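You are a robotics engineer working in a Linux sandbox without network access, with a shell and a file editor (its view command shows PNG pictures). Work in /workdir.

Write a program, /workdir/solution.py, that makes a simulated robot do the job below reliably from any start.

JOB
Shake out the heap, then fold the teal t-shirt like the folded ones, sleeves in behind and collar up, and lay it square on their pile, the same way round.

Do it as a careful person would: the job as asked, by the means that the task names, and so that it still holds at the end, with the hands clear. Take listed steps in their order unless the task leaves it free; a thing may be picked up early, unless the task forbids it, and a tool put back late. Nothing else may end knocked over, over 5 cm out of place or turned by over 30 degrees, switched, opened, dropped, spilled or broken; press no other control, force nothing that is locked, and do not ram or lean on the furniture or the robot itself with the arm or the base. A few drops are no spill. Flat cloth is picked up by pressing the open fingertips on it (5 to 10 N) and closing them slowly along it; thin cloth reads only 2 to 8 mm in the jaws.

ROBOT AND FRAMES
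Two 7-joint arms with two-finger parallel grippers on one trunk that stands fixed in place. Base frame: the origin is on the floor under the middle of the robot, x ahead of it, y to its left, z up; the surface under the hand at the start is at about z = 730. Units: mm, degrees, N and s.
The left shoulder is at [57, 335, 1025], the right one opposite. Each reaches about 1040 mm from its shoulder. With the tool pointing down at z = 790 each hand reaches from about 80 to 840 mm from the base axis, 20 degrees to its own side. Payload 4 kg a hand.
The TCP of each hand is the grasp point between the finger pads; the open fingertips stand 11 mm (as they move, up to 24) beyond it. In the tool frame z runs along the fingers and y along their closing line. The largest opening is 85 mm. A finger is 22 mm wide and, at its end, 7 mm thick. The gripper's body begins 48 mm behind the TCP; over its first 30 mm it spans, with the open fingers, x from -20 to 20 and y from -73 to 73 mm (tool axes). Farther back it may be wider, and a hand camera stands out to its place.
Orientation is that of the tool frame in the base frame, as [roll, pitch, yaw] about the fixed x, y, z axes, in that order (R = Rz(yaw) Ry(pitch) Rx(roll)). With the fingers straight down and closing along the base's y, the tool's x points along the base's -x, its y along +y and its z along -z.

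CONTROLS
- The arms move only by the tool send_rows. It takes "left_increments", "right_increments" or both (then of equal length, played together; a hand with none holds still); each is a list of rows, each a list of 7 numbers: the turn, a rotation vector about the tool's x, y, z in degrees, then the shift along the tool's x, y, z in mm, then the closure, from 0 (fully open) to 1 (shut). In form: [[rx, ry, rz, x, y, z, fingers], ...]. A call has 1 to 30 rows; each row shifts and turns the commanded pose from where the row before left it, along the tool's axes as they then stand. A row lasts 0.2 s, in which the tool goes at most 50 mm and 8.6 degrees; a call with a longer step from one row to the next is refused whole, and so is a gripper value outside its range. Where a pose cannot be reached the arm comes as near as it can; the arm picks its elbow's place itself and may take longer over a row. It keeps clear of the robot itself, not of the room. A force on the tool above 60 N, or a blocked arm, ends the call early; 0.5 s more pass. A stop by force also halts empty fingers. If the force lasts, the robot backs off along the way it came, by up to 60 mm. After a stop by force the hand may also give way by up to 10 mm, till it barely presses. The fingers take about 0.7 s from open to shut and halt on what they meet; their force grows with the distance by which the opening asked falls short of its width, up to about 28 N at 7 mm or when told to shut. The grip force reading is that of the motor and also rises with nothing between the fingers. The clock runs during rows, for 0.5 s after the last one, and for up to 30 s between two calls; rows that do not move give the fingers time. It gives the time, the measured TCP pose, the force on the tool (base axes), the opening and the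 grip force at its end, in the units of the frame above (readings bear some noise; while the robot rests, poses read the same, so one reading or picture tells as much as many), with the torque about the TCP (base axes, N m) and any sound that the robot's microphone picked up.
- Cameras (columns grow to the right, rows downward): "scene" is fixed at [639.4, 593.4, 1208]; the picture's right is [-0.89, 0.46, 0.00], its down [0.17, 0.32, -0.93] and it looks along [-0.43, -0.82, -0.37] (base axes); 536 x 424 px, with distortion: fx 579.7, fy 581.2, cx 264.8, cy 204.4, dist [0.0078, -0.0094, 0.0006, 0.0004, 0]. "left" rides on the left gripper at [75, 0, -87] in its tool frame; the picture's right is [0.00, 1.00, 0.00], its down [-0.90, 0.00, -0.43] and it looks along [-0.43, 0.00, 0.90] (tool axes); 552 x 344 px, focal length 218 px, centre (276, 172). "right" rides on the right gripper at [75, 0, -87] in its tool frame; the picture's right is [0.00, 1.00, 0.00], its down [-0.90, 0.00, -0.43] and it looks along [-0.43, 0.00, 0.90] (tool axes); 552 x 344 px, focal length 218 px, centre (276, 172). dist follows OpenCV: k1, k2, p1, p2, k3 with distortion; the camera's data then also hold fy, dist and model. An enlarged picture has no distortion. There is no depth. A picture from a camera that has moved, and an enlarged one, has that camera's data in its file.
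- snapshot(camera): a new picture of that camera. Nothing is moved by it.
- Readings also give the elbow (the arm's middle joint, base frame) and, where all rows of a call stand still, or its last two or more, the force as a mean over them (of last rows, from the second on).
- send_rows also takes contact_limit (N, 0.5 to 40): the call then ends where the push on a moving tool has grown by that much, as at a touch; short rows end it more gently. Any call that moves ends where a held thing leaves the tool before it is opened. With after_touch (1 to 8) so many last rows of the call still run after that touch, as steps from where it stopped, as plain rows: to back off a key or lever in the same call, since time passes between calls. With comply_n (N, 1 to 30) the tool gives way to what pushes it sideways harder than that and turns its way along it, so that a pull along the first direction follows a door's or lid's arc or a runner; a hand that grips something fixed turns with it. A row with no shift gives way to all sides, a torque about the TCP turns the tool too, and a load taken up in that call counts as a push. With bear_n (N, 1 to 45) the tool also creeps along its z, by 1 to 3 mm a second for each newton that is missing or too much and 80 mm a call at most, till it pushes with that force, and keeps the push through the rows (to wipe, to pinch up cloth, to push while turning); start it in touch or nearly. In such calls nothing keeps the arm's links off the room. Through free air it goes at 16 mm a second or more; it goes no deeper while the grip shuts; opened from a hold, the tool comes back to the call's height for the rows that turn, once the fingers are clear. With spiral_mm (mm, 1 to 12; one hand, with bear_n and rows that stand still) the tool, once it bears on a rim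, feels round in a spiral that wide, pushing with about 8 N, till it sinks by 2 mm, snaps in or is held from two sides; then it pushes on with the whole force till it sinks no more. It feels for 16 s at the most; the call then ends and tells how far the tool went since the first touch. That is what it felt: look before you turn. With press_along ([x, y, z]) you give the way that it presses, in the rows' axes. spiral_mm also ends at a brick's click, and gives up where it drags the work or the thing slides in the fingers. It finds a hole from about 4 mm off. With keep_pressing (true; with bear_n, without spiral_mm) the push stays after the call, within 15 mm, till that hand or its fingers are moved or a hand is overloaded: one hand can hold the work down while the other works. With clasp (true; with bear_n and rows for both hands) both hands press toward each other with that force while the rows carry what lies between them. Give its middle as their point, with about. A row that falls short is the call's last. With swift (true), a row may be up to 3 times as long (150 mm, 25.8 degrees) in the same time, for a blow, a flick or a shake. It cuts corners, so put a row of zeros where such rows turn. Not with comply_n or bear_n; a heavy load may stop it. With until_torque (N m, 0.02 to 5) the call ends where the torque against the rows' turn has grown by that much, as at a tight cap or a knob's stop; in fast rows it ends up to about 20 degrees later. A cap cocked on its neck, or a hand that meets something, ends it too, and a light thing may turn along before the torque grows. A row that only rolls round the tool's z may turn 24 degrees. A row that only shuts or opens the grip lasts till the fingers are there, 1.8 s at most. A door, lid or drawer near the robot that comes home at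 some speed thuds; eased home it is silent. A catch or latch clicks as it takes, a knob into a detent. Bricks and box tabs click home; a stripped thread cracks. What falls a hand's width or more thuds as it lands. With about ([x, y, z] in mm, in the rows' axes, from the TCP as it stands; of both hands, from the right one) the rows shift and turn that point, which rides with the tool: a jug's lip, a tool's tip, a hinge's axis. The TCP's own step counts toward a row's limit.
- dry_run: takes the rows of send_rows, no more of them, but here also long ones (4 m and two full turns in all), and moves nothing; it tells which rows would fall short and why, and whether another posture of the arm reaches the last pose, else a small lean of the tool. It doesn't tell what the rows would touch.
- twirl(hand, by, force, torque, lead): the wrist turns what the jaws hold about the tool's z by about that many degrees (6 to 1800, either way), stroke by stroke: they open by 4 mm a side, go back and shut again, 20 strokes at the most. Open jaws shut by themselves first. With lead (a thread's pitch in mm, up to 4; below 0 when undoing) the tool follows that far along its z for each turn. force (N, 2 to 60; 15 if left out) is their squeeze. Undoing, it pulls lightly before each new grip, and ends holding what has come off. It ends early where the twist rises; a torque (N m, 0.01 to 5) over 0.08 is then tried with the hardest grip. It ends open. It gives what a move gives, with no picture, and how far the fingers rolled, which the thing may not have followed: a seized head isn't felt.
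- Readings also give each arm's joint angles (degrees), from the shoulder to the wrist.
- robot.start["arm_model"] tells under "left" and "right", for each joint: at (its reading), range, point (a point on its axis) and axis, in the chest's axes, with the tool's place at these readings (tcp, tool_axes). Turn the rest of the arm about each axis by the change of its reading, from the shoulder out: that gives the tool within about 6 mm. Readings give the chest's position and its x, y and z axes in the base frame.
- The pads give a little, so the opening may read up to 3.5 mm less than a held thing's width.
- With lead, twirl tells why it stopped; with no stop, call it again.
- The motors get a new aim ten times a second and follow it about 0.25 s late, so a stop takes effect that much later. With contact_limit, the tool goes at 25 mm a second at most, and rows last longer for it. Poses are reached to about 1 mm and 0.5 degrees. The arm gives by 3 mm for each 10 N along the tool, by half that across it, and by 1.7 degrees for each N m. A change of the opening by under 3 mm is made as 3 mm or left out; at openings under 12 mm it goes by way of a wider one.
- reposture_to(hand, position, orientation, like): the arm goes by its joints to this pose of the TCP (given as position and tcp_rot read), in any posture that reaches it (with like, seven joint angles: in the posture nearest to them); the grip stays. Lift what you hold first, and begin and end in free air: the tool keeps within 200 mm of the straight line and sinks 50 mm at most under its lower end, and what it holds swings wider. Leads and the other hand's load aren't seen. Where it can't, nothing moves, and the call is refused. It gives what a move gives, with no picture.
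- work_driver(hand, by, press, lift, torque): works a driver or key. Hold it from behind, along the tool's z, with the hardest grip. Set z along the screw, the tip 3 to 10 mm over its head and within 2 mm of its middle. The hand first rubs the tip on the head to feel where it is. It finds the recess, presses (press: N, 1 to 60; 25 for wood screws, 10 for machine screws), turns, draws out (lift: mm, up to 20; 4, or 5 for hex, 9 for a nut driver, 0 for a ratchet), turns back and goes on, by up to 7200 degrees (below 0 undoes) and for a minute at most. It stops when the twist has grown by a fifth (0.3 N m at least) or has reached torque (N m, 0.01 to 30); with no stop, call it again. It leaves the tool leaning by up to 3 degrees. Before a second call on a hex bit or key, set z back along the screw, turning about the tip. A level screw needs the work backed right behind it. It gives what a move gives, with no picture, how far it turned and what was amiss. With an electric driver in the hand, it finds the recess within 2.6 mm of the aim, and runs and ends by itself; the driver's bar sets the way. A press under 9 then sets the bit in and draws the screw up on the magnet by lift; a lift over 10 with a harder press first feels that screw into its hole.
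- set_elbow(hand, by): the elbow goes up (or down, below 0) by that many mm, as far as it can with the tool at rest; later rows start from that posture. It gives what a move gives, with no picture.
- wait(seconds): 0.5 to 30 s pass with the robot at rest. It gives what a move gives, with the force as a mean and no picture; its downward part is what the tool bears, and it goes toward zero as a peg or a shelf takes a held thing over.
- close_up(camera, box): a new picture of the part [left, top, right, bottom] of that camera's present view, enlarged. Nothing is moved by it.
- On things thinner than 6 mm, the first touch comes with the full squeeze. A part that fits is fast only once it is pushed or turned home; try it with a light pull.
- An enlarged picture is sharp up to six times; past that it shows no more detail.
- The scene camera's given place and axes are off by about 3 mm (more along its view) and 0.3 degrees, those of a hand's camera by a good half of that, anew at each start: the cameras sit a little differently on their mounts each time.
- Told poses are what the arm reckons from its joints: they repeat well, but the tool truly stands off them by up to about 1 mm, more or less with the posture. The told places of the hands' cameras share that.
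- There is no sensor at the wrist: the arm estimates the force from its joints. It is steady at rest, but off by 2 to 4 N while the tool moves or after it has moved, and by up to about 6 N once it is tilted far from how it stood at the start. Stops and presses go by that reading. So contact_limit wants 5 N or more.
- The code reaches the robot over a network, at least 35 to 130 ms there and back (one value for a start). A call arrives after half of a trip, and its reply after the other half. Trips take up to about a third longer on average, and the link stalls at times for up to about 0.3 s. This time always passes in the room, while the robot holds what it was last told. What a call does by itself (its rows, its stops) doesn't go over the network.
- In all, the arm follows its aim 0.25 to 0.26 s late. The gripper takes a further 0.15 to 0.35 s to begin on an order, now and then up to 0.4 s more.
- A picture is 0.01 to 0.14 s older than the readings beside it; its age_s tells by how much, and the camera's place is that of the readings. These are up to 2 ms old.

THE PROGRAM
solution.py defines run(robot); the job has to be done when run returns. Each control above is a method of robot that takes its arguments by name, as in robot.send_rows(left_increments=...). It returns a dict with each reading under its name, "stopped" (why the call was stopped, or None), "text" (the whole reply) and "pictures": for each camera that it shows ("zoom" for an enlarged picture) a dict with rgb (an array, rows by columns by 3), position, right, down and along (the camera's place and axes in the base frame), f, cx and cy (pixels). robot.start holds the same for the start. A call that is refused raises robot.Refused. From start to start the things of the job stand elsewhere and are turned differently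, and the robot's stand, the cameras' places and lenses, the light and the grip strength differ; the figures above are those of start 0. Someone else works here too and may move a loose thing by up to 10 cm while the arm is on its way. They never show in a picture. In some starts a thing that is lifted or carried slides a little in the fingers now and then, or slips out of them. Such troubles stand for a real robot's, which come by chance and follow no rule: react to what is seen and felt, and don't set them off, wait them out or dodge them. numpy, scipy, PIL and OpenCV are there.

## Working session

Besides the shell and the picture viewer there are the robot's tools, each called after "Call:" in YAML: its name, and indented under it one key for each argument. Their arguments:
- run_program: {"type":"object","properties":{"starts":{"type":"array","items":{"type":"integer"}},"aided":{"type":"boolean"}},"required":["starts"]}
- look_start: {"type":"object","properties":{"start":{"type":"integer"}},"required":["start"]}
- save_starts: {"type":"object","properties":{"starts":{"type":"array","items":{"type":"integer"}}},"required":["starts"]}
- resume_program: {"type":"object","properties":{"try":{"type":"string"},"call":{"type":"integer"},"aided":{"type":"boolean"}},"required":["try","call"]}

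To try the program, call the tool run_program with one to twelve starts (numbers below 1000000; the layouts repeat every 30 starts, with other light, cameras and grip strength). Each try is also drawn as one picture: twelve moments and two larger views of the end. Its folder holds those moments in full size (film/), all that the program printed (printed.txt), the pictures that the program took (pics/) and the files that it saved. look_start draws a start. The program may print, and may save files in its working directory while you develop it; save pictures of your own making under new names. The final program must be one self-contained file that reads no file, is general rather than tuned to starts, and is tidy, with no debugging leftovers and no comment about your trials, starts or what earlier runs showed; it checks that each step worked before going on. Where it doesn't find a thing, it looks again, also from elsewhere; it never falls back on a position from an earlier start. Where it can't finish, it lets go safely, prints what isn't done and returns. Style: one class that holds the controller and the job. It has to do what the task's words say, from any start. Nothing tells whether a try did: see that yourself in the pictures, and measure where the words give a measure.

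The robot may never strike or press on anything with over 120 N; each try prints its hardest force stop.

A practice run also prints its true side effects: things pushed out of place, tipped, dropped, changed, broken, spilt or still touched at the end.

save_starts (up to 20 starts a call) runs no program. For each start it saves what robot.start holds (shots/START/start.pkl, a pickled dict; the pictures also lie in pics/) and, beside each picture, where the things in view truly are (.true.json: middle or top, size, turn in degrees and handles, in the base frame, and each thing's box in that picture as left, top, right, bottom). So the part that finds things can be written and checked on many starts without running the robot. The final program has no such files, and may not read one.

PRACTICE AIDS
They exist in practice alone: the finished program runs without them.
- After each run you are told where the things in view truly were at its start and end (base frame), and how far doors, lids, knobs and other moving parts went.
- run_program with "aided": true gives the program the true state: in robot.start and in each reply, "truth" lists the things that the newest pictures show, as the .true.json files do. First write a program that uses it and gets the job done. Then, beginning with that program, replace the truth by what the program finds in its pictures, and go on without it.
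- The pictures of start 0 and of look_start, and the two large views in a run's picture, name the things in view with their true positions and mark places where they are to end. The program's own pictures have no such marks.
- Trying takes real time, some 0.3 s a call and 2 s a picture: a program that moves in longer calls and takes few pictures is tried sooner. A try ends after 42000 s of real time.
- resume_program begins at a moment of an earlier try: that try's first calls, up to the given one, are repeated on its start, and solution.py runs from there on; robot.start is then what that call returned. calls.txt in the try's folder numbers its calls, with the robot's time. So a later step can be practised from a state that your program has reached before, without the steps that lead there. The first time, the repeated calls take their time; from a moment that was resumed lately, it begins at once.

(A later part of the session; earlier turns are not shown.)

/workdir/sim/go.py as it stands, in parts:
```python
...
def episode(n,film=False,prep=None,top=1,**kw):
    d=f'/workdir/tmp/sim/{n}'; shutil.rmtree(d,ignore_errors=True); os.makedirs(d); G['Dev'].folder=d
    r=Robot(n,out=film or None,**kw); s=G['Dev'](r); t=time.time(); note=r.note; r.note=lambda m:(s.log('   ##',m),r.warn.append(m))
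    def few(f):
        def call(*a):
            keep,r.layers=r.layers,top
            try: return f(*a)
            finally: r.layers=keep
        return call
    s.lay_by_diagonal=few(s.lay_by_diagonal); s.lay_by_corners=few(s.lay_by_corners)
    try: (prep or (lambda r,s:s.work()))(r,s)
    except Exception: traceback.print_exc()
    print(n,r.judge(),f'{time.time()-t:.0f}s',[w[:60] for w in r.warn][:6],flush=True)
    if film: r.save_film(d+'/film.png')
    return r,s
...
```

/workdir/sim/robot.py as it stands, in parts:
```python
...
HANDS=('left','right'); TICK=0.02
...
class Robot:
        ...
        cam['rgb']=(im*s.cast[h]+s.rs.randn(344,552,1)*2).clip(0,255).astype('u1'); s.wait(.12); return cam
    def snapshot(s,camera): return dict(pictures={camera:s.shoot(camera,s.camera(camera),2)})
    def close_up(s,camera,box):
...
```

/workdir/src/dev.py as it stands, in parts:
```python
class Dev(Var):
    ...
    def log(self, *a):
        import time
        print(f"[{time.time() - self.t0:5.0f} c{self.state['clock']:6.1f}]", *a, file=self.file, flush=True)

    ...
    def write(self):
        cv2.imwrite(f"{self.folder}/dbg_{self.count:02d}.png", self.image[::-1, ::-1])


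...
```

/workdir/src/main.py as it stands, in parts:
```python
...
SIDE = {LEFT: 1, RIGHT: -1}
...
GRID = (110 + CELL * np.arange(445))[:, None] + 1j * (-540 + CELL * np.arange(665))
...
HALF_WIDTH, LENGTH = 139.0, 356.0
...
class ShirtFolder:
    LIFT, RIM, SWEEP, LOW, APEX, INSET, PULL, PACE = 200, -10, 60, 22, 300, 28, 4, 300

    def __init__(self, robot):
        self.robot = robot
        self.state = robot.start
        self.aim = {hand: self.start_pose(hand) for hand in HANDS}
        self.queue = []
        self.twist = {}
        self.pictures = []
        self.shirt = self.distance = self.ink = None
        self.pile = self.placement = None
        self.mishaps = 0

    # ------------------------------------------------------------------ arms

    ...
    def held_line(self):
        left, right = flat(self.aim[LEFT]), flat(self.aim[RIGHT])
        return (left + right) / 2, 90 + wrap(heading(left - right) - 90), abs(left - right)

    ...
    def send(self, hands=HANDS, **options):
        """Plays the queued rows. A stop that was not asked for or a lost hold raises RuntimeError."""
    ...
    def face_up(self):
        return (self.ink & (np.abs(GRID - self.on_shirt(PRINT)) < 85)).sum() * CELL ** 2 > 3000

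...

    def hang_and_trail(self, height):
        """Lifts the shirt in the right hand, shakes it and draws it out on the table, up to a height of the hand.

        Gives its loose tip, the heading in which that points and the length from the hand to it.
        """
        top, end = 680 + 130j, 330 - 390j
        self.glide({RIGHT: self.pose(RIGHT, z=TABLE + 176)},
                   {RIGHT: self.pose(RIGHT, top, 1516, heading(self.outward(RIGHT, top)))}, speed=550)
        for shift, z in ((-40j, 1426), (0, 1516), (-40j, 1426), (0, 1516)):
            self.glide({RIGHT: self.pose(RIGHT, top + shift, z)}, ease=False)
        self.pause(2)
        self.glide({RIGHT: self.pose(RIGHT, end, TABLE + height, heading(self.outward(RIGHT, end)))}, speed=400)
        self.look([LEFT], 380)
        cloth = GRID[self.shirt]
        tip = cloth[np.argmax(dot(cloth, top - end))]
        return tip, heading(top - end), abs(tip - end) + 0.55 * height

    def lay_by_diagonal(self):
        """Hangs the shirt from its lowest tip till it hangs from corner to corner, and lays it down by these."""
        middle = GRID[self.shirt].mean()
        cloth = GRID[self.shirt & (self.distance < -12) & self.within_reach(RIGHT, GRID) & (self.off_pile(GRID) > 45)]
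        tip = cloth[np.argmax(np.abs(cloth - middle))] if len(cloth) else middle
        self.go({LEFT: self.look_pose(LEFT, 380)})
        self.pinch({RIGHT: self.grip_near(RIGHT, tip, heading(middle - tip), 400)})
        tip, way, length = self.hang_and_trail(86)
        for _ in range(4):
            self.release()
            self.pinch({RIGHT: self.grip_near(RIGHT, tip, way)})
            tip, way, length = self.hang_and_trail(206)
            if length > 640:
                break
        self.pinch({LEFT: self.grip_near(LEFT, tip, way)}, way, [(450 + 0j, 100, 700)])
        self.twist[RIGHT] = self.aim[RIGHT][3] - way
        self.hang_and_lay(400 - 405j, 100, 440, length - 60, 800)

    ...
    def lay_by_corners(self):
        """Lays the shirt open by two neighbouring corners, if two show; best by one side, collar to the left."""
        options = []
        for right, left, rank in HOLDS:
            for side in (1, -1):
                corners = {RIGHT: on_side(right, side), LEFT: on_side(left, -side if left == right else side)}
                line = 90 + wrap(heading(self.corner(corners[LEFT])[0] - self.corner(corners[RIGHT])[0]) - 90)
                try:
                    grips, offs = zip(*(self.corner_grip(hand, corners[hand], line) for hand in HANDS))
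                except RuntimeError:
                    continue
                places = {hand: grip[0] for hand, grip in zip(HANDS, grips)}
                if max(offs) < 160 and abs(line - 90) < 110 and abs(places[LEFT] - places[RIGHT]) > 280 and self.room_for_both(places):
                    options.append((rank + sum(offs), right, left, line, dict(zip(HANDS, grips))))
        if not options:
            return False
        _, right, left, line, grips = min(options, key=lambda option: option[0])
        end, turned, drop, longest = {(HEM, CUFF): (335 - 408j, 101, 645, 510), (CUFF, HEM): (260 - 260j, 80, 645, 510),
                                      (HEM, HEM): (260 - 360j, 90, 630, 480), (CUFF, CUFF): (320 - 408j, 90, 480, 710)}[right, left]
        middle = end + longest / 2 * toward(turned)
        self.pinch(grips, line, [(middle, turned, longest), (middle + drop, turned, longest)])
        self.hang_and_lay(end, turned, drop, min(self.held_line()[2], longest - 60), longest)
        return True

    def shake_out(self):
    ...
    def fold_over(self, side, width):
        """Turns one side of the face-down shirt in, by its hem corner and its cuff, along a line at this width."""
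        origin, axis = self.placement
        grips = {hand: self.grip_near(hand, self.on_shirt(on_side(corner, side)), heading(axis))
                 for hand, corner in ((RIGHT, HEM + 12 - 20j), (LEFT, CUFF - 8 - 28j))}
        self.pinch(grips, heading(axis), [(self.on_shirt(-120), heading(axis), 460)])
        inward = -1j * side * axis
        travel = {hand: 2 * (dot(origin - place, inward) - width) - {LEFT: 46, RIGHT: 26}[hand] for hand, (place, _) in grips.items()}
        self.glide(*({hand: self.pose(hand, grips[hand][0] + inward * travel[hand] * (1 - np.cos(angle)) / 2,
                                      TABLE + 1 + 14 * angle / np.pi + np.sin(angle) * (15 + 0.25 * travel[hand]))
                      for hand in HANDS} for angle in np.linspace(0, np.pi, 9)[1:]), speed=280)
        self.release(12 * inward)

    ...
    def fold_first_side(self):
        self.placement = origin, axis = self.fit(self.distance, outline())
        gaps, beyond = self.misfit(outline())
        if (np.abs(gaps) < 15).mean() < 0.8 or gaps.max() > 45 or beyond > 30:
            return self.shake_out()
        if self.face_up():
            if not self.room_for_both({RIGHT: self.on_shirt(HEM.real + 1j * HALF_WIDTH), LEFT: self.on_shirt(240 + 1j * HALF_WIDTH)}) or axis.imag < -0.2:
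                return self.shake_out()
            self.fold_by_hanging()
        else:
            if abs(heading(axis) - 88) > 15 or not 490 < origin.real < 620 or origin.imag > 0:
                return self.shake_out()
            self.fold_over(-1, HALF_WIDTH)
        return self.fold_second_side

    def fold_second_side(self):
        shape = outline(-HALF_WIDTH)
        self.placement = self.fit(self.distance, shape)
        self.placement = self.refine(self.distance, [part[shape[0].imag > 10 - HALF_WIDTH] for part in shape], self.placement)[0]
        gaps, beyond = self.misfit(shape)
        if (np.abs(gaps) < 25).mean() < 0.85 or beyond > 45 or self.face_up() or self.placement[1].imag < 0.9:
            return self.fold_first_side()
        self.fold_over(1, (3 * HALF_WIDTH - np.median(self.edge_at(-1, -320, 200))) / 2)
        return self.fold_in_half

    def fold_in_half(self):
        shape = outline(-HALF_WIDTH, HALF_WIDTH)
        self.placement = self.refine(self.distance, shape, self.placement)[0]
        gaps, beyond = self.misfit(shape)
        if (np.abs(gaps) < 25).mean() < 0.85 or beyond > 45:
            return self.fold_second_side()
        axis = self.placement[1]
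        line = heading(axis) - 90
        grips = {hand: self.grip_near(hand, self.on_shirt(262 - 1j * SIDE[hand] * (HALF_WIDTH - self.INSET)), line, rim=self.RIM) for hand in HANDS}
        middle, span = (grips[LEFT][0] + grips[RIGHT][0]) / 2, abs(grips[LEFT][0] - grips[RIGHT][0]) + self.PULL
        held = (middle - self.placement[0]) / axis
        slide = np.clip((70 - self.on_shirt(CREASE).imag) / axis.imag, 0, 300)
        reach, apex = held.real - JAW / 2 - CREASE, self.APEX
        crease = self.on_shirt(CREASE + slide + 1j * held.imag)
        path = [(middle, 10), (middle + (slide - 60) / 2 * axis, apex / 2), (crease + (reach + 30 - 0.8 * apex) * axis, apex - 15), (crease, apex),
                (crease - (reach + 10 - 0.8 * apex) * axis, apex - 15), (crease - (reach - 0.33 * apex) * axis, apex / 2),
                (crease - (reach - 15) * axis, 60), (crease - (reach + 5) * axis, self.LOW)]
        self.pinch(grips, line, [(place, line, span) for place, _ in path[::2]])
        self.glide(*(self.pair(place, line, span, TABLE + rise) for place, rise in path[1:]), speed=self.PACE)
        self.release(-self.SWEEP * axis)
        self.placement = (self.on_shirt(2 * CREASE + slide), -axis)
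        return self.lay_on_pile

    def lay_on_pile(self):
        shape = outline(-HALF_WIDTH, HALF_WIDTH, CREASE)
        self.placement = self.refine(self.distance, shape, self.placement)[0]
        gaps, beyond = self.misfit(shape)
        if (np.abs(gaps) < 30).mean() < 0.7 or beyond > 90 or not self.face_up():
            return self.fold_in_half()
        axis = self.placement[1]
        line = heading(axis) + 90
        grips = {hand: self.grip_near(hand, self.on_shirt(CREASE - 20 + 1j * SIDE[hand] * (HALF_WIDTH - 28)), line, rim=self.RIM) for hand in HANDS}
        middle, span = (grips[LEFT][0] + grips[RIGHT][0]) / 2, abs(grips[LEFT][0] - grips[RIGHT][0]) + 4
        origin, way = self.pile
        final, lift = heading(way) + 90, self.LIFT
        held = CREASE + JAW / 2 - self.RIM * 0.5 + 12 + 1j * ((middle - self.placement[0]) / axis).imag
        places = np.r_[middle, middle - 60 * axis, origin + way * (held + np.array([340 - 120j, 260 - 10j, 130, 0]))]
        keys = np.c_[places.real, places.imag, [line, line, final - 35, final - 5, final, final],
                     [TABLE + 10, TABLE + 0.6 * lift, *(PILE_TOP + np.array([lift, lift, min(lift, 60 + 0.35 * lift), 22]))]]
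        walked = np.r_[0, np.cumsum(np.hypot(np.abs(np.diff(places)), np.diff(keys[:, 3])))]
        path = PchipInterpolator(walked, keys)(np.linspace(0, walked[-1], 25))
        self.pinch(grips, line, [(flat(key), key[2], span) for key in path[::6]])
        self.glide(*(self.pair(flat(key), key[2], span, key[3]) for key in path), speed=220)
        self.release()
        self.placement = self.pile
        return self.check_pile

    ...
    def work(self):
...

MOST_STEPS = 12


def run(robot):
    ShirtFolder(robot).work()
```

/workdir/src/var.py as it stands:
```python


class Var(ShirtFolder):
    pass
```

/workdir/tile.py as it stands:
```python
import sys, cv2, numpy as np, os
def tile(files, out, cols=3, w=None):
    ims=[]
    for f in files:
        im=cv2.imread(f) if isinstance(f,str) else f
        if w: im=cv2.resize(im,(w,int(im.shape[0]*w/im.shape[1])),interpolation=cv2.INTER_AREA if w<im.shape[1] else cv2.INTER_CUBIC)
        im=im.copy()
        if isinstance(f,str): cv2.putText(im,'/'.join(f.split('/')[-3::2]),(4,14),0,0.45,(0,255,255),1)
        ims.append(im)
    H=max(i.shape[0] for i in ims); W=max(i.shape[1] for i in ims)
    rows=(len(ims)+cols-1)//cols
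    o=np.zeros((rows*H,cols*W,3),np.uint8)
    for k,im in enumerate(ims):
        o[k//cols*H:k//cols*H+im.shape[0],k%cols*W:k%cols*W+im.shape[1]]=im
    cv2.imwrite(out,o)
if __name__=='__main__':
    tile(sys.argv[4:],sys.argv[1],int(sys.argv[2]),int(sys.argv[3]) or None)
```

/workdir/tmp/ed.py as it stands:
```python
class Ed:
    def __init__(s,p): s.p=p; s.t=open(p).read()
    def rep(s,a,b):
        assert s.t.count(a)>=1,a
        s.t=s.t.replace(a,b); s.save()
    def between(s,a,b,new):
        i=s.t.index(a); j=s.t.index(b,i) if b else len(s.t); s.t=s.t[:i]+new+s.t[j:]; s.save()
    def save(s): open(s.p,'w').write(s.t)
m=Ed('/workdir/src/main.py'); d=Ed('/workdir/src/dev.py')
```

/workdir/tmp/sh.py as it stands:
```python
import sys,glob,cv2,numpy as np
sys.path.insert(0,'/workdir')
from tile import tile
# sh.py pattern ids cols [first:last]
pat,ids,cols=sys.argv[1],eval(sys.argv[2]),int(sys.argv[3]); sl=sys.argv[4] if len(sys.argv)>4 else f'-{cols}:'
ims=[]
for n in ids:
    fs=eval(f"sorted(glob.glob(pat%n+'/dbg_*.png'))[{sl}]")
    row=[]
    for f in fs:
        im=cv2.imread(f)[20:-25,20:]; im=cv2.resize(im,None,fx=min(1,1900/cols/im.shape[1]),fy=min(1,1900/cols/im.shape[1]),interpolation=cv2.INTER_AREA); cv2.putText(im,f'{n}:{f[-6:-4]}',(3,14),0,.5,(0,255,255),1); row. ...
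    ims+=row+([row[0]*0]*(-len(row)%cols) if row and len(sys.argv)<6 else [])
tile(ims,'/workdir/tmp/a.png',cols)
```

View /workdir/tmp/a.png

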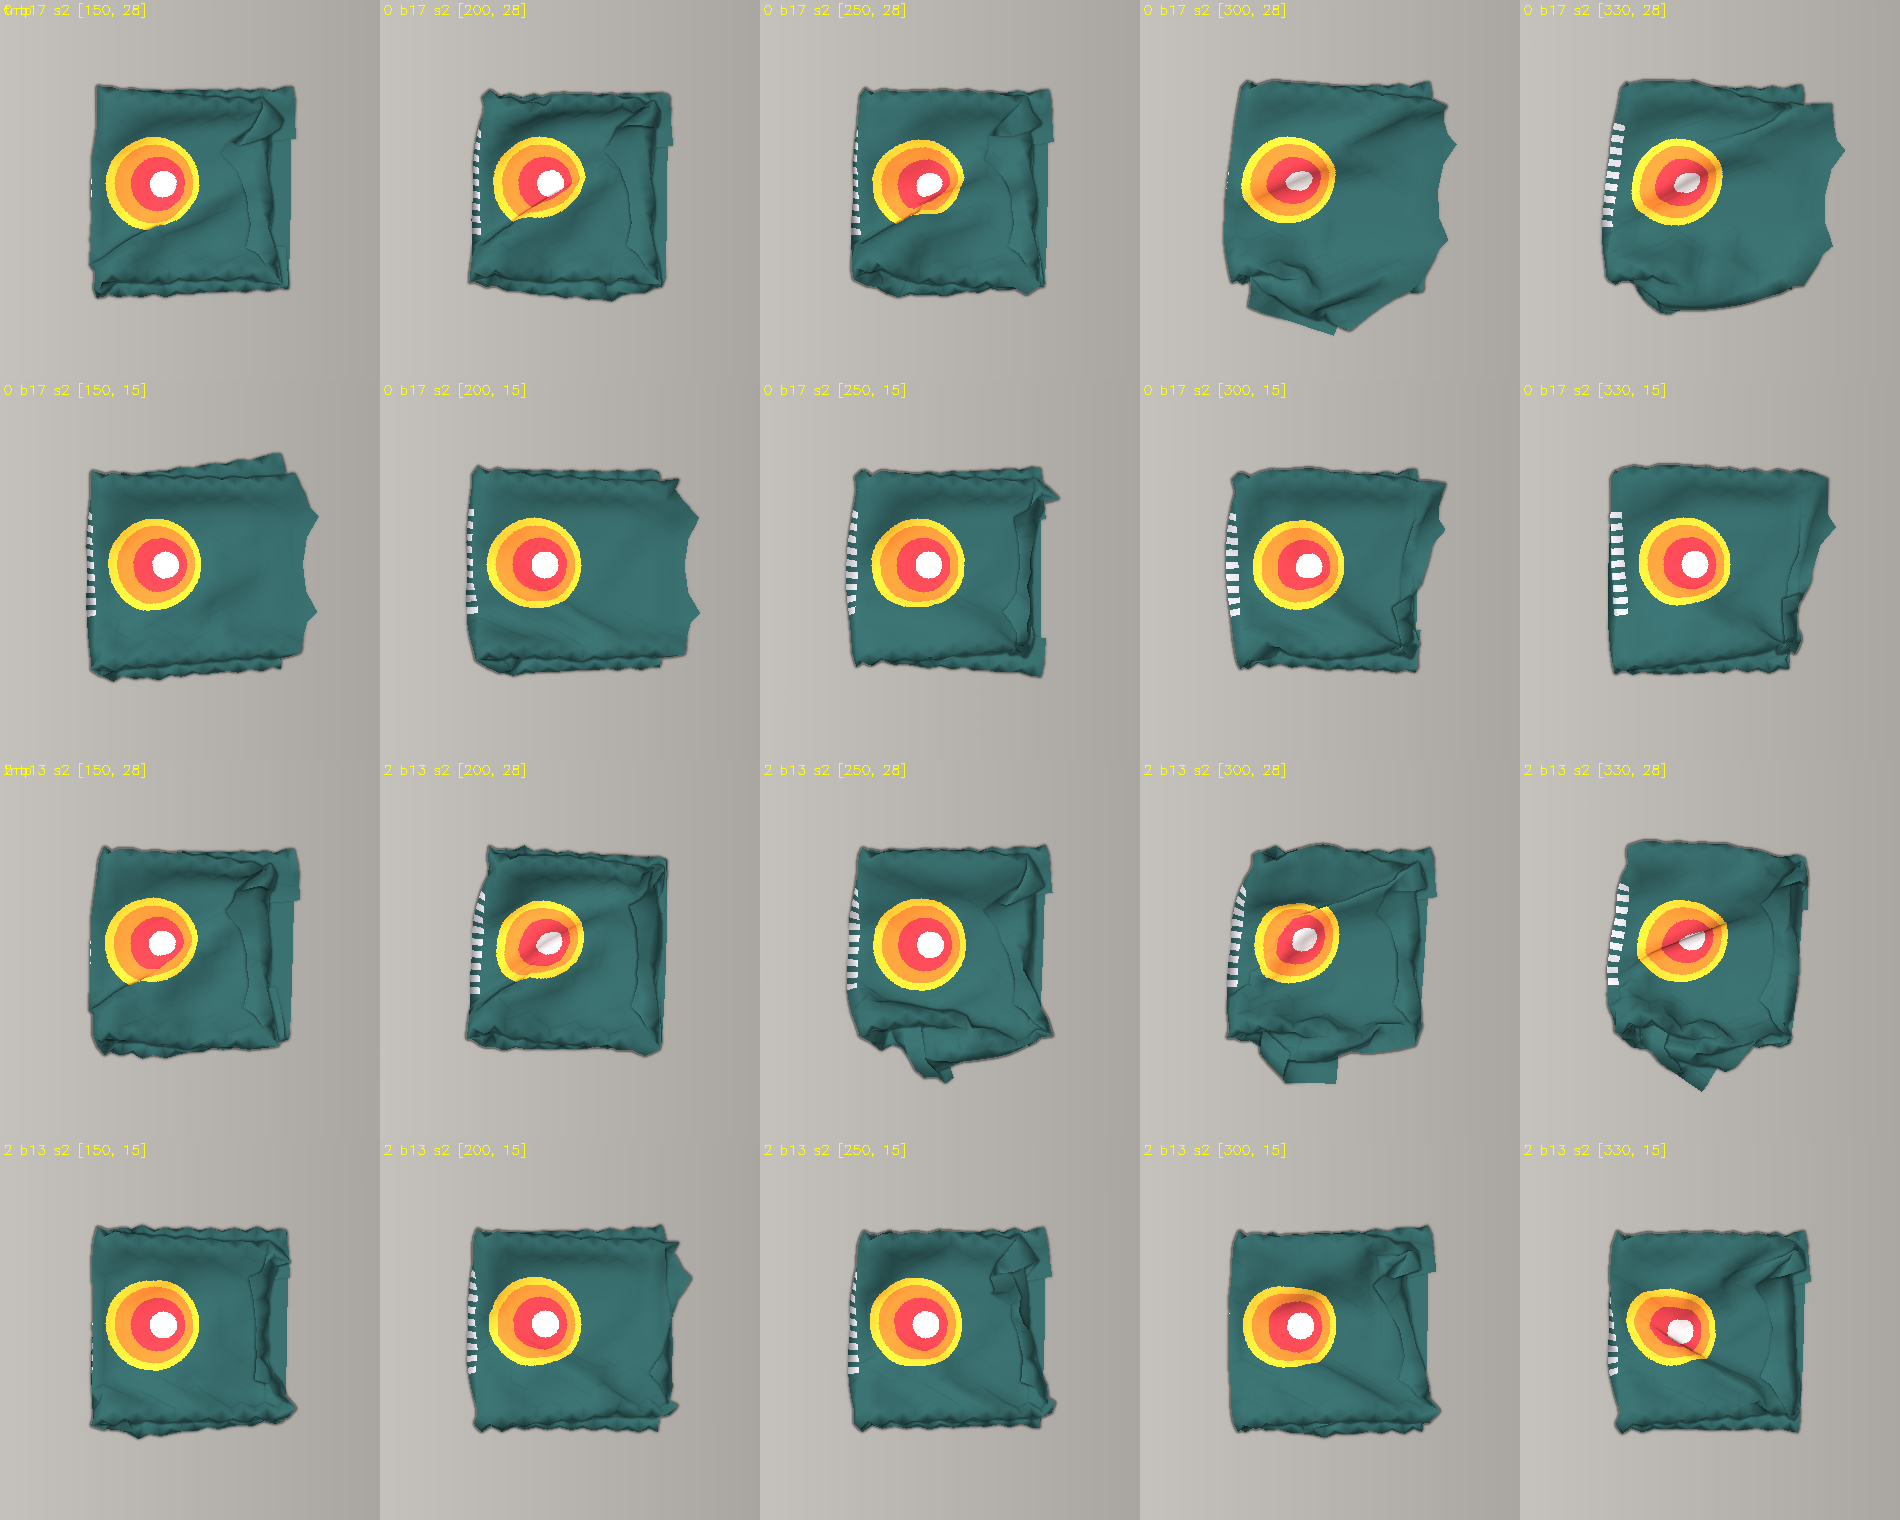

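```bash
cd /workdir; python3 - <<'E'
exec(open('/workdir/tmp/ed.py').read())
m.rep("= 200, -10, 60, 22, 300, 28, 4, 300","= 170, -10, 60, 22, 200, 15, 4, 300")
m.rep("(np.abs(gaps) < 15).mean() < 0.8 or gaps.max() > 45 or beyond > 30","(np.abs(gaps) < 20).mean() < 0.7 or gaps.max() > 70 or beyond > 45")
m.rep("(np.abs(gaps) < 25).mean() < 0.85 or beyond > 45 or self.face_up()","(np.abs(gaps) < 25).mean() < 0.75 or beyond > 70 or self.face_up()")
m.rep("(np.abs(gaps) < 25).mean() < 0.85 or beyond > 45:","(np.abs(gaps) < 25).mean() < 0.7 or beyond > 80:")
m.rep("self.release(12 * inward)","self.release(45 * inward)")
m.rep("1j * SIDE[hand] * (HALF_WIDTH - 28)), line, rim=self.RIM)","1j * SIDE[hand] * (HALF_WIDTH - 22)), line, rim=self.RIM)")
d.between("def run(robot):",None,'''class Real(Dev):
    """Adds pictures during the folds, the true state and a limit of real time."""

    def __init__(self, robot):
        super().__init__(robot)
        self.folding = False
        seed = int(abs(robot.start["right_position"][0] * 10 + robot.start["left_position"][1] * 70))
        for k, (name, values) in enumerate(CHOICES.items()):
            setattr(self, name, values[np.random.RandomState(seed + k).randint(len(values))])
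        self.log("choices", {name: getattr(self, name) for name in CHOICES})

    def traced(self, name, method):
        inner = super().traced(name, method)

        def call(*a, **k):
            if name in ("fold_over", "fold_by_hanging", "fold_in_half", "lay_on_pile"):
                self.folding = True
            if name in ("shake_out", "lay_by_diagonal", "put_down"):
                self.folding = False
            return inner(*a, **k)
        return call

    def snap(self, *cameras):
        for camera in cameras:
            reply = self.robot.snapshot(camera=camera)
        self.log("   snap", cameras)

    def squeeze(self, hands, openings):
        super().squeeze(hands, openings)
        if self.folding:
            self.snap(*hands)

    def release(self, *a):
        if self.folding and self.twist:
            self.send()
            self.snap(*self.twist, "scene")
        super().release(*a)

    def look(self, hands=HANDS, aside=175):
        import time
        snapshot = self.robot.snapshot
        super().look(hands, aside)
        if len(hands) == 2:
            for thing in (self.robot.snapshot(camera="scene").get("truth") or []):
                if "teal" in thing["name"]:
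                    self.log("   truth", {k: v for k, v in thing.items() if k not in ("name", "box")})
            if time.time() - self.t0 > LIMIT:
                raise TimeoutError


def run(robot):
    import traceback
    job = Real(robot)
    try:
        job.work()
    except Exception:
        job.log(traceback.format_exc())
    job.log("end")


LIMIT = 6000
CHOICES = dict(LIFT=(110, 170, 230), RIM=(-10, 3), APEX=(150, 200, 250))
''')
m.rep("MOST_STEPS = 12","MOST_STEPS = 20")
E
sed -i "s/G\['Dev'\](r)/G[os.environ.get('CLS','Dev')](r)/" sim/go.py
python3 - <<'E'
t=open('/workdir/sim/robot.py').read()
t=t.replace("    def snapshot(s,camera): return","    def snapshot(s,camera): return {} if camera=='scene' else")
open('/workdir/sim/robot.py','w').write(t)
E
cd sim; export CLS=Real; (timeout 500 python3 go.py "[0,2,4]" & timeout 500 python3 go.py "[1,3,5]"; wait) 2>&1 | cut -c1-420; for n in 0 1 2 3 4 5; do echo; grep -a ">>\|XX" ../tmp/sim/$n/log.txt | grep -v pinch | awk '{for(i=1;i<=NF;i++) if($i==">>"||$i=="XX"){printf "%s%s ", ($i=="XX"?"!":""), $(i+1)}}' | sed 's/hang_and_//g; s/lay_by_//g; s/fold_//g'; done
```

```text
1 {'ok': False, 'edges': [-5.0, -28.0, -21.0, 34.0], 'neck': [98.0, 11.0], 'up': 0.91, 'top': 0.92, 'wob': 19, 'zmax': 822, 't': 462, 'awake': 125, 'calls': 117} 60s []
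The shirt is not folded on the pile: it ran out of tries.
3 {'ok': False, 'edges': [-8.0, 126.0, -644.0, -275.0], 'neck': [216.0, -641.0], 'up': 0.98, 'top': 0.73, 'wob': 159, 'zmax': 789, 't': 937, 'awake': 291, 'calls': 240} 145s []
5 {'ok': False, 'edges': [-17.0, -31.0, -56.0, 107.0], 'neck': [100.0, 17.0], 'up': 0.89, 'top': 0.95, 'wob': 95, 'zmax': 803, 't': 596, 'awake': 174, 'calls': 152} 85s []
The shirt is not folded on the pile: the left hand is empty.
0 {'ok': False, 'edges': [-115.0, -76.0, -665.0, -409.0], 'neck': [-50.0, -339.0], 'up': 0.55, 'top': 0.62, 'wob': 26, 'zmax': 784, 't': 1086, 'awake': 458, 'calls': 277} 417s ['left closes without pressing']
2 {'ok': False, 'edges': [-22.0, -52.0, -33.0, 24.0], 'neck': [67.0, -5.0], 'up': 0.93, 'top': 1.0, 'wob': 45, 'zmax': 819, 't': 359, 'awake': 108, 'calls': 92} 68s []

diagonal trail trail lay shake_out diagonal trail trail trail lay shake_out corners lay first_side shake_out diagonal trail trail lay shake_out corners lay first_side shake_out corners lay first_side shake_out corners lay first_side shake_out corners lay first_side shake_out corners !corners !shake_out !first_side put_down first_side shake_out corners lay first_side shake_out corners lay first_side shake_out corners lay first_side shake_out corners lay first_side shake_out corners lay first_side shake_out corners lay first_side shake_out corners diagonal trail trail trail trail trail lay shake_out corners lay first_side shake_out diagonal trail trail trail trail trail lay shake_out corners lay first_side shake_out corners lay 
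diagonal trail trail lay shake_out corners lay first_side shake_out corners lay first_side shake_out corners lay first_side shake_out corners lay first_side shake_out corners lay first_side shake_out corners lay first_side over second_side over in_half lay_on_pile check_pile 
diagonal trail trail trail trail trail lay shake_out corners lay first_side shake_out corners lay first_side over second_side over in_half lay_on_pile check_pile 
diagonal trail trail trail lay shake_out corners lay first_side by_hanging second_side over in_half lay_on_pile in_half second_side first_side shake_out corners diagonal trail trail trail trail trail lay shake_out corners lay first_side shake_out corners lay first_side shake_out corners lay first_side shake_out corners lay first_side shake_out corners lay first_side shake_out corners lay first_side shake_out corners lay first_side shake_out corners lay first_side shake_out corners lay first_side shake_out corners lay first_side by_hanging second_side over in_half lay_on_pile in_half second_side first_side shake_out diagonal trail trail lay 
diagonal trail trail lay 
diagonal trail trail trail trail trail lay shake_out corners lay first_side shake_out corners lay first_side shake_out corners lay first_side shake_out corners lay first_side shake_out corners lay first_side shake_out corners lay first_side shake_out corners lay first_side shake_out corners lay first_side over second_side over in_half lay_on_pile check_pile 
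```

```bash
cd /workdir; python3 tmp/sh.py tmp/sim/%d "[1]" 4 "3:11"; cp tmp/a.png tmp/b.png;  python3 tmp/sh.py tmp/sim/%d "[5]" 4 "6:14"; cp tmp/a.png tmp/c.png; python3 tile.py tmp/a.png 1 0 tmp/b.png tmp/c.png; grep -a "misfit\|hang_and_lay" tmp/sim/1/log.txt | uniq | cut -c15-130 | head -24
```

```text
] >> hang_and_lay ((400-405j), 100, 440, (605), 800)
]    misfit (376-75j) -33 within12 0.37 within25 0.43 max 195 beyond 5 up False
] >> hang_and_lay ((260-260j), 80, 645, 418, 510)
]    misfit (482-4j) -77 within12 0.42 within25 0.49 max 201 beyond 12 up True
] >> hang_and_lay ((320-408j), 90, 480, 571, 710)
]    misfit (371-90j) -178 within12 0.51 within25 0.60 max 166 beyond 5 up False
] >> hang_and_lay ((335-408j), 101, 645, 427, 510)
]    misfit (474-20j) 89 within12 0.56 within25 0.60 max 122 beyond 2 up True
] >> hang_and_lay ((335-408j), 101, 645, 450, 510)
]    misfit (496-66j) 89 within12 0.54 within25 0.69 max 82 beyond 5 up False
]    misfit (496-66j) 89 within12 0.54 within25 0.69 max 82 beyond 5 up False
] >> hang_and_lay ((335-408j), 101, 645, 443, 510)
]    misfit (444-26j) 97 within12 0.61 within25 0.69 max 108 beyond 4 up True
]    misfit (444-26j) 97 within12 0.61 within25 0.69 max 108 beyond 4 up True
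] >> hang_and_lay ((335-408j), 101, 645, 450, 510)
]    misfit (496-57j) 88 within12 0.93 within25 0.96 max 48 beyond 2 up False
]    misfit (510-59j) 88 within12 0.82 within25 0.97 max 44 beyond 4 up False
]    misfit (498-66j) 88 within12 0.74 within25 1.00 max 23 beyond 3 up False
]    misfit (501-38j) -93 within12 0.67 within25 0.74 max 49 beyond 17 up True
```

View /workdir/tmp/a.png

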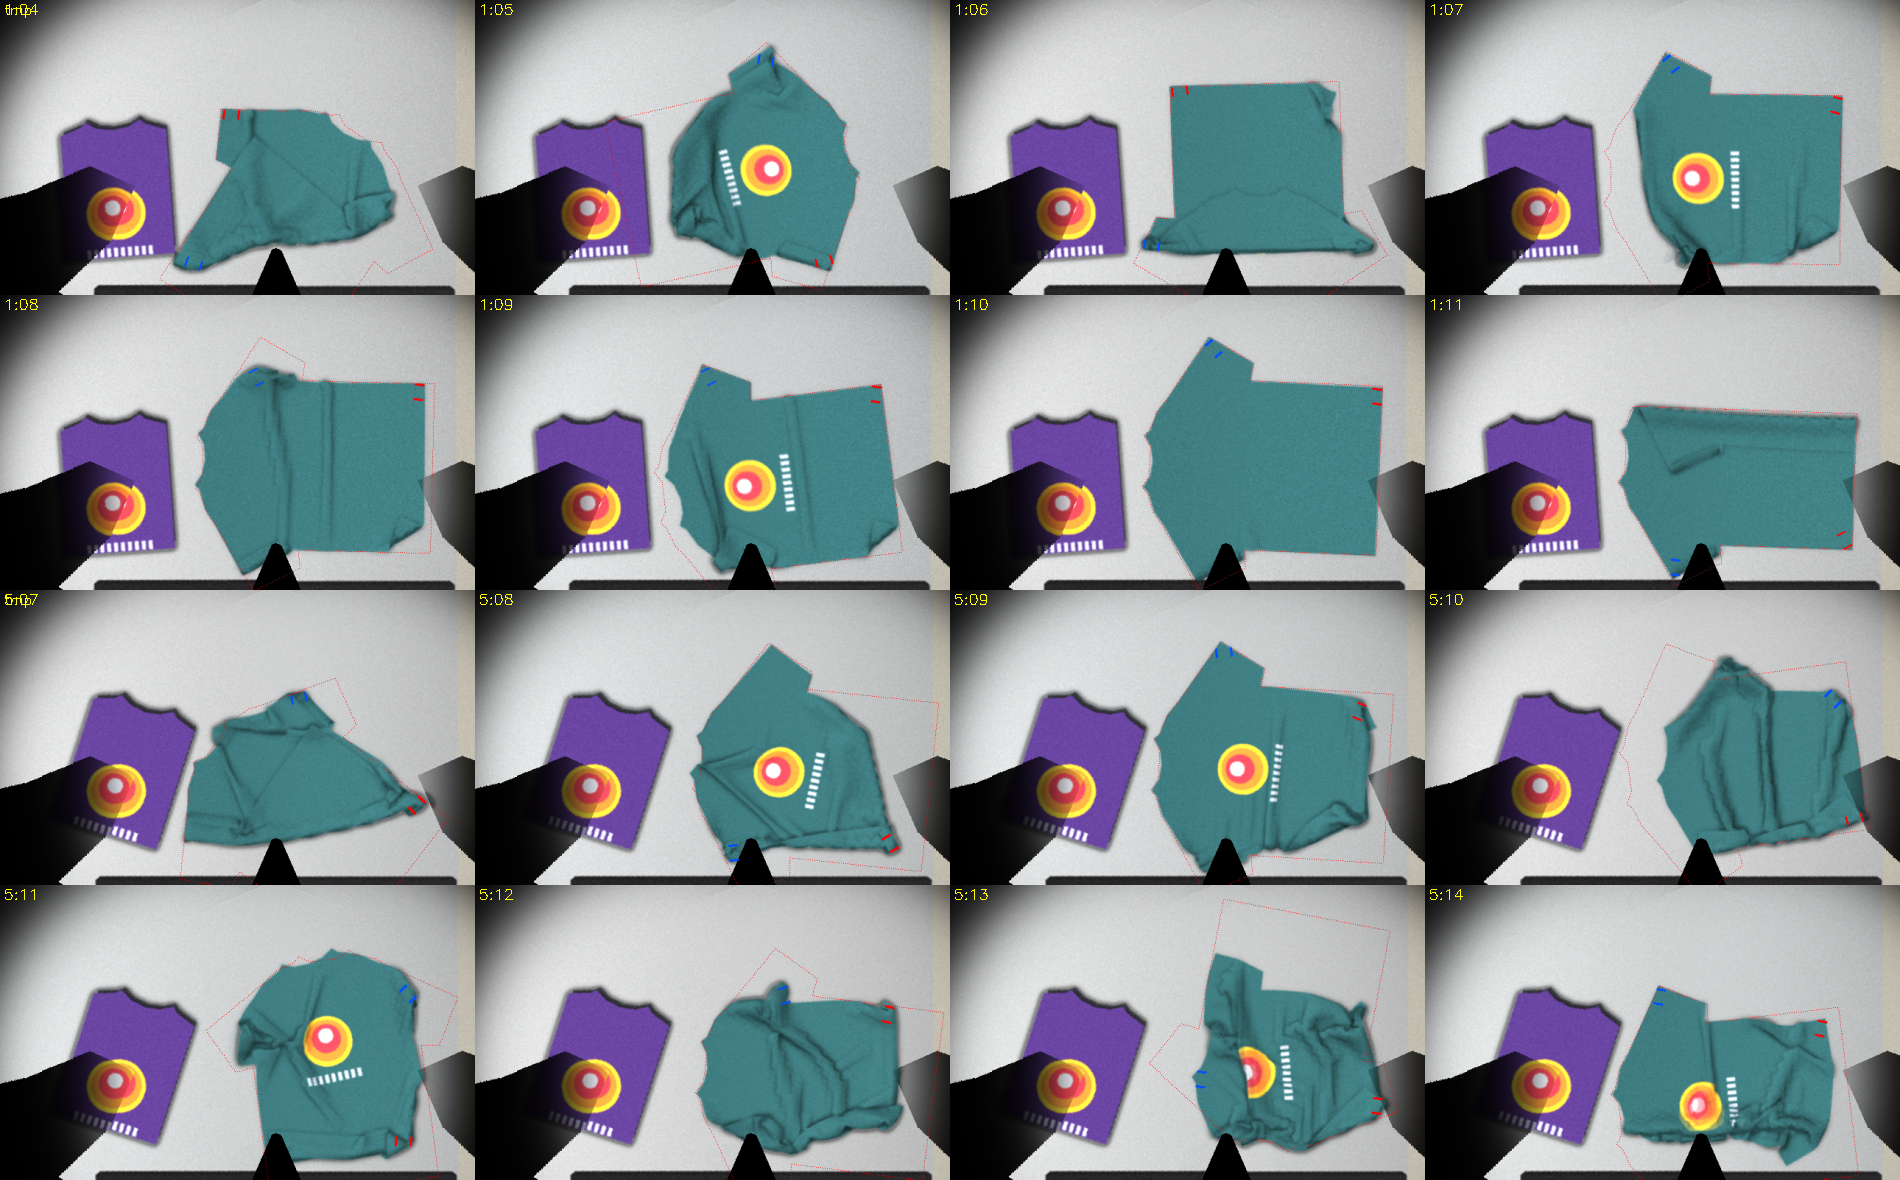

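```bash
cd /workdir; python3 - <<'E'
exec(open('/workdir/tmp/ed.py').read())
m.rep("(np.abs(gaps) < 20).mean() < 0.7 or gaps.max() > 70 or beyond > 45","(np.abs(gaps) < 20).mean() < max(0.85 - 0.07 * self.lays, 0.6) or gaps.max() > 30 + 25 * self.lays or beyond > 45")
m.rep("        self.mishaps = 0\n\n","        self.mishaps = self.lays = 0\n\n")
m.rep("min(self.held_line()[2], longest - 60), longest)\n","min(self.held_line()[2], longest - 60), longest)\n        self.lays += 1\n")
m.rep("        middle = GRID[self.shirt].mean()\n","        middle, self.lays = GRID[self.shirt].mean(), 0\n")
E
cd sim; export CLS=Real; (timeout 200 python3 go.py "[2]" & timeout 200 python3 go.py "[1]"; wait) 2>&1 | cut -c1-420; tail -3 ../tmp/sim/2/log.txt | cut -c1-200; cd ..; cat src/main.py src/var.py src/dev.py > solution.py; python3 -c "import ast;ast.parse(open('solution.py').read())"
```

```text
2 {'ok': False, 'edges': [-22.0, -52.0, -33.0, 24.0], 'neck': [67.0, -5.0], 'up': 0.93, 'top': 1.0, 'wob': 45, 'zmax': 819, 't': 359, 'awake': 108, 'calls': 92} 66s []
The shirt is not folded on the pile: the left hand is empty.
1 {'ok': False, 'edges': [-81.0, 183.0, -740.0, -340.0], 'neck': [50.0, -254.0], 'up': -1.0, 'top': 1.0, 'wob': 96, 'zmax': 773, 't': 841, 'awake': 235, 'calls': 215} 131s ['SELF left fore right fore -4 at [620. 178. 802.] [420. 180. ']
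[   65 c 358.0] went left | l 411,179,1340 e-0,0,0 F-1,1,-2 w40.0 g0 q27,-2,4,58,-0,99,1 el1,3,-1 | r 411,-179,1340 e-0,-0,0 F-3,-0,-0 w40.0 g0 q27,-2,4,58,-0,99,1 el1,-3,-1
[   65 c 359.1] sent 2 | l 411,179,1340 e-0,0,-0 F3,-0,-1 w85.0 g0 q27,-2,4,58,-0,99,1 el1,3,-1 | r 411,-179,1340 e-0,-0,-0 F1,1,1 w85.0 g0 q27,-2,4,58,-0,99,1 el1,-3,-1
[   66 c 359.1] >> check_pile 
```

Call:
run_program:
  starts: [4,7,8,11,13,14,16,17,18,21,23,25]
  aided: true

```text
start 4: the program ran to its end; ended at 198 s after 58 calls; force stops 0; side effects: none; picture: runs/008_start4/film.png
truly, at the start (base frame, mm): teal t-shirt middle [446.0, 8.0, 774.0], its own corners (two of the hem, then the upper outer ends) [[540.0, 15.0, 733.0], [436.0, -11.0, 732.0], [527.0, 133.0, 742.0], [515.0, -52.0, 731.0]], the middle of its top edge [337.0, 39.0, 734.0], 12% lying open; folded purple t-shirt middle [419.0, 481.0, 759.0], turned -91.0 degrees; folded grey t-shirt middle [436.0, 483.0, 739.0], turned -93.0 degrees
truly, at the end (base frame, mm): teal t-shirt middle [521.0, -105.0, 737.0], its own corners (two of the hem, then the upper outer ends) [[388.0, -419.0, 746.0], [634.0, -374.0, 732.0], [873.0, 32.0, 731.0], [263.0, 54.0, 762.0]], the middle of its top edge [536.0, 169.0, 732.0], 76% lying open

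start 7: the program ran to its end; ended at 190 s after 55 calls; force stops 0; side effects: none; picture: runs/008_start7/film.png
truly, at the start (base frame, mm): teal t-shirt middle [430.0, 28.0, 784.0], its own corners (two of the hem, then the upper outer ends) [[348.0, 67.0, 732.0], [373.0, 50.0, 732.0], [342.0, -20.0, 756.0], [353.0, -13.0, 731.0]], the middle of its top edge [460.0, 19.0, 817.0], 10% lying open; folded purple t-shirt middle [463.0, 459.0, 759.0], turned -103.0 degrees; folded grey t-shirt middle [478.0, 464.0, 739.0], turned -106.0 degrees
truly, at the end (base frame, mm): teal t-shirt middle [398.0, -98.0, 739.0], its own corners (two of the hem, then the upper outer ends) [[262.0, 298.0, 732.0], [582.0, 81.0, 732.0], [449.0, -369.0, 735.0], [612.0, 22.0, 737.0]], the middle of its top edge [480.0, -334.0, 735.0], 48% lying open

start 8: the program ran to its end; ended at 202 s after 56 calls; force stops 0; side effects: none; picture: runs/008_start8/film.png
truly, at the start (base frame, mm): teal t-shirt middle [446.0, 32.0, 784.0], its own corners (two of the hem, then the upper outer ends) [[528.0, -7.0, 732.0], [503.0, 11.0, 732.0], [534.0, 80.0, 756.0], [523.0, 73.0, 731.0]], the middle of its top edge [416.0, 42.0, 817.0], 10% lying open; folded purple t-shirt middle [425.0, 383.0, 759.0], turned -85.0 degrees; folded grey t-shirt middle [440.0, 393.0, 739.0], turned -87.0 degrees
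truly, at the end (base frame, mm): teal t-shirt middle [403.0, -25.0, 742.0], its own corners (two of the hem, then the upper outer ends) [[435.0, -417.0, 739.0], [555.0, -149.0, 736.0], [343.0, 313.0, 776.0], [592.0, -77.0, 735.0]], the middle of its top edge [479.0, 227.0, 734.0], 49% lying open

start 11: the program ran to its end; ended at 211 s after 59 calls; force stops 0; side effects: none; picture: runs/008_start11/film.png
truly, at the start (base frame, mm): teal t-shirt middle [446.0, 32.0, 784.0], its own corners (two of the hem, then the upper outer ends) [[528.0, -7.0, 732.0], [503.0, 10.0, 732.0], [534.0, 80.0, 756.0], [523.0, 73.0, 731.0]], the middle of its top edge [416.0, 41.0, 817.0], 10% lying open; folded purple t-shirt middle [459.0, 427.0, 759.0], turned -89.0 degrees; folded grey t-shirt middle [476.0, 432.0, 739.0], turned -91.0 degrees
truly, at the end (base frame, mm): teal t-shirt middle [441.0, -78.0, 735.0], its own corners (two of the hem, then the upper outer ends) [[791.0, -248.0, 732.0], [690.0, 210.0, 741.0], [354.0, 229.0, 731.0], [330.0, -434.0, 754.0]], the middle of its top edge [461.0, -113.0, 736.0], 69% lying open

start 13: the program ran to its end; ended at 182 s after 56 calls; force stops 0; side effects: none; picture: runs/008_start13/film.png
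truly, at the start (base frame, mm): teal t-shirt middle [430.0, 29.0, 784.0], its own corners (two of the hem, then the upper outer ends) [[348.0, 68.0, 732.0], [373.0, 50.0, 732.0], [342.0, -20.0, 756.0], [353.0, -13.0, 731.0]], the middle of its top edge [460.0, 19.0, 817.0], 10% lying open; folded purple t-shirt middle [432.0, 460.0, 759.0], turned -83.0 degrees; folded grey t-shirt middle [447.0, 473.0, 739.0], turned -86.0 degrees
truly, at the end (base frame, mm): teal t-shirt middle [468.0, -95.0, 738.0], its own corners (two of the hem, then the upper outer ends) [[673.0, 260.0, 739.0], [699.0, -165.0, 731.0], [379.0, -435.0, 749.0], [287.0, 155.0, 740.0]], the middle of its top edge [436.0, -137.0, 736.0], 62% lying open

start 14: the program ran to its end; ended at 202 s after 58 calls; force stops 0; side effects: none; picture: runs/008_start14/film.png
truly, at the start (base frame, mm): teal t-shirt middle [430.0, 53.0, 774.0], its own corners (two of the hem, then the upper outer ends) [[336.0, 45.0, 733.0], [440.0, 71.0, 732.0], [349.0, -72.0, 742.0], [361.0, 112.0, 731.0]], the middle of its top edge [539.0, 21.0, 734.0], 12% lying open; folded purple t-shirt middle [507.0, 475.0, 759.0], turned -70.0 degrees; folded grey t-shirt middle [517.0, 480.0, 739.0], turned -72.0 degrees
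truly, at the end (base frame, mm): teal t-shirt middle [525.0, -87.0, 736.0], its own corners (two of the hem, then the upper outer ends) [[709.0, -447.0, 732.0], [352.0, -410.0, 735.0], [233.0, 67.0, 761.0], [869.0, 44.0, 731.0]], the middle of its top edge [534.0, 200.0, 732.0], 86% lying open

start 16: the program ran to its end; ended at 206 s after 57 calls; force stops 0; side effects: none; picture: runs/008_start16/film.png
truly, at the start (base frame, mm): teal t-shirt middle [430.0, 53.0, 774.0], its own corners (two of the hem, then the upper outer ends) [[336.0, 45.0, 733.0], [440.0, 71.0, 732.0], [349.0, -73.0, 742.0], [361.0, 112.0, 731.0]], the middle of its top edge [539.0, 21.0, 734.0], 12% lying open; folded purple t-shirt middle [430.0, 422.0, 759.0], turned -82.0 degrees; folded grey t-shirt middle [444.0, 436.0, 739.0], turned -85.0 degrees
truly, at the end (base frame, mm): teal t-shirt middle [528.0, -56.0, 736.0], its own corners (two of the hem, then the upper outer ends) [[758.0, -359.0, 732.0], [344.0, -405.0, 746.0], [267.0, 83.0, 777.0], [862.0, 114.0, 735.0]], the middle of its top edge [498.0, 190.0, 732.0], 83% lying open

start 17: the program ran to its end; ended at 205 s after 58 calls; force stops 0; side effects: none; picture: runs/008_start17/film.png
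truly, at the start (base frame, mm): teal t-shirt middle [430.0, 53.0, 774.0], its own corners (two of the hem, then the upper outer ends) [[336.0, 45.0, 733.0], [440.0, 71.0, 732.0], [349.0, -72.0, 742.0], [361.0, 112.0, 731.0]], the middle of its top edge [539.0, 21.0, 734.0], 12% lying open; folded purple t-shirt middle [458.0, 455.0, 759.0], turned -75.0 degrees; folded grey t-shirt middle [469.0, 465.0, 739.0], turned -77.0 degrees
truly, at the end (base frame, mm): teal t-shirt middle [408.0, -109.0, 737.0], its own corners (two of the hem, then the upper outer ends) [[310.0, 243.0, 733.0], [580.0, 77.0, 740.0], [481.0, -452.0, 732.0], [581.0, 69.0, 731.0]], the middle of its top edge [532.0, -307.0, 732.0], 47% lying open

start 18: the program ran to its end; ended at 204 s after 58 calls; force stops 0; side effects: none; picture: runs/008_start18/film.png
truly, at the start (base frame, mm): teal t-shirt middle [430.0, 53.0, 774.0], its own corners (two of the hem, then the upper outer ends) [[336.0, 45.0, 733.0], [440.0, 71.0, 732.0], [349.0, -72.0, 742.0], [361.0, 112.0, 731.0]], the middle of its top edge [539.0, 21.0, 734.0], 12% lying open; folded purple t-shirt middle [506.0, 417.0, 759.0], turned -70.0 degrees; folded grey t-shirt middle [517.0, 423.0, 739.0], turned -73.0 degrees
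truly, at the end (base frame, mm): teal t-shirt middle [404.0, 25.0, 738.0], its own corners (two of the hem, then the upper outer ends) [[285.0, 355.0, 742.0], [568.0, 72.0, 744.0], [254.0, -285.0, 737.0], [535.0, 200.0, 731.0]], the middle of its top edge [580.0, -154.0, 734.0], 49% lying open

start 21: the program ran to its end; ended at 198 s after 58 calls; force stops 0; side effects: none; picture: runs/008_start21/film.png
truly, at the start (base frame, mm): teal t-shirt middle [446.0, 32.0, 784.0], its own corners (two of the hem, then the upper outer ends) [[528.0, -7.0, 732.0], [503.0, 11.0, 732.0], [534.0, 80.0, 756.0], [523.0, 73.0, 731.0]], the middle of its top edge [416.0, 42.0, 817.0], 10% lying open; folded purple t-shirt middle [462.0, 501.0, 759.0], turned -96.0 degrees; folded grey t-shirt middle [478.0, 499.0, 739.0], turned -99.0 degrees
truly, at the end (base frame, mm): teal t-shirt middle [404.0, -66.0, 739.0], its own corners (two of the hem, then the upper outer ends) [[249.0, 335.0, 743.0], [499.0, 92.0, 740.0], [446.0, -314.0, 752.0], [579.0, 58.0, 731.0]], the middle of its top edge [549.0, -285.0, 733.0], 46% lying open

start 23: the program ran to its end; ended at 225 s after 60 calls; force stops 0; side effects: none; picture: runs/008_start23/film.png
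truly, at the start (base frame, mm): teal t-shirt middle [446.0, 7.0, 774.0], its own corners (two of the hem, then the upper outer ends) [[540.0, 15.0, 733.0], [436.0, -11.0, 732.0], [527.0, 133.0, 742.0], [515.0, -52.0, 731.0]], the middle of its top edge [337.0, 39.0, 734.0], 12% lying open; folded purple t-shirt middle [457.0, 446.0, 759.0], turned -101.0 degrees; folded grey t-shirt middle [472.0, 449.0, 739.0], turned -104.0 degrees
truly, at the end (base frame, mm): teal t-shirt middle [389.0, -109.0, 742.0], its own corners (two of the hem, then the upper outer ends) [[276.0, 225.0, 735.0], [311.0, 170.0, 772.0], [591.0, -251.0, 732.0], [583.0, -64.0, 731.0]], the middle of its top edge [423.0, -391.0, 732.0], 38% lying open

start 25: the program ran to its end; ended at 196 s after 64 calls; force stops 0; side effects: none; picture: runs/008_start25/film.png
truly, at the start (base frame, mm): teal t-shirt middle [446.0, 8.0, 774.0], its own corners (two of the hem, then the upper outer ends) [[540.0, 15.0, 733.0], [436.0, -11.0, 732.0], [527.0, 133.0, 742.0], [515.0, -52.0, 731.0]], the middle of its top edge [337.0, 39.0, 734.0], 12% lying open; folded purple t-shirt middle [513.0, 521.0, 759.0], turned -98.0 degrees; folded grey t-shirt middle [529.0, 521.0, 739.0], turned -101.0 degrees
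truly, at the end (base frame, mm): teal t-shirt middle [497.0, -73.0, 736.0], its own corners (two of the hem, then the upper outer ends) [[595.0, -431.0, 746.0], [334.0, -409.0, 749.0], [236.0, 102.0, 746.0], [526.0, 80.0, 742.0]], the middle of its top edge [549.0, 219.0, 732.0], 69% lying open
```

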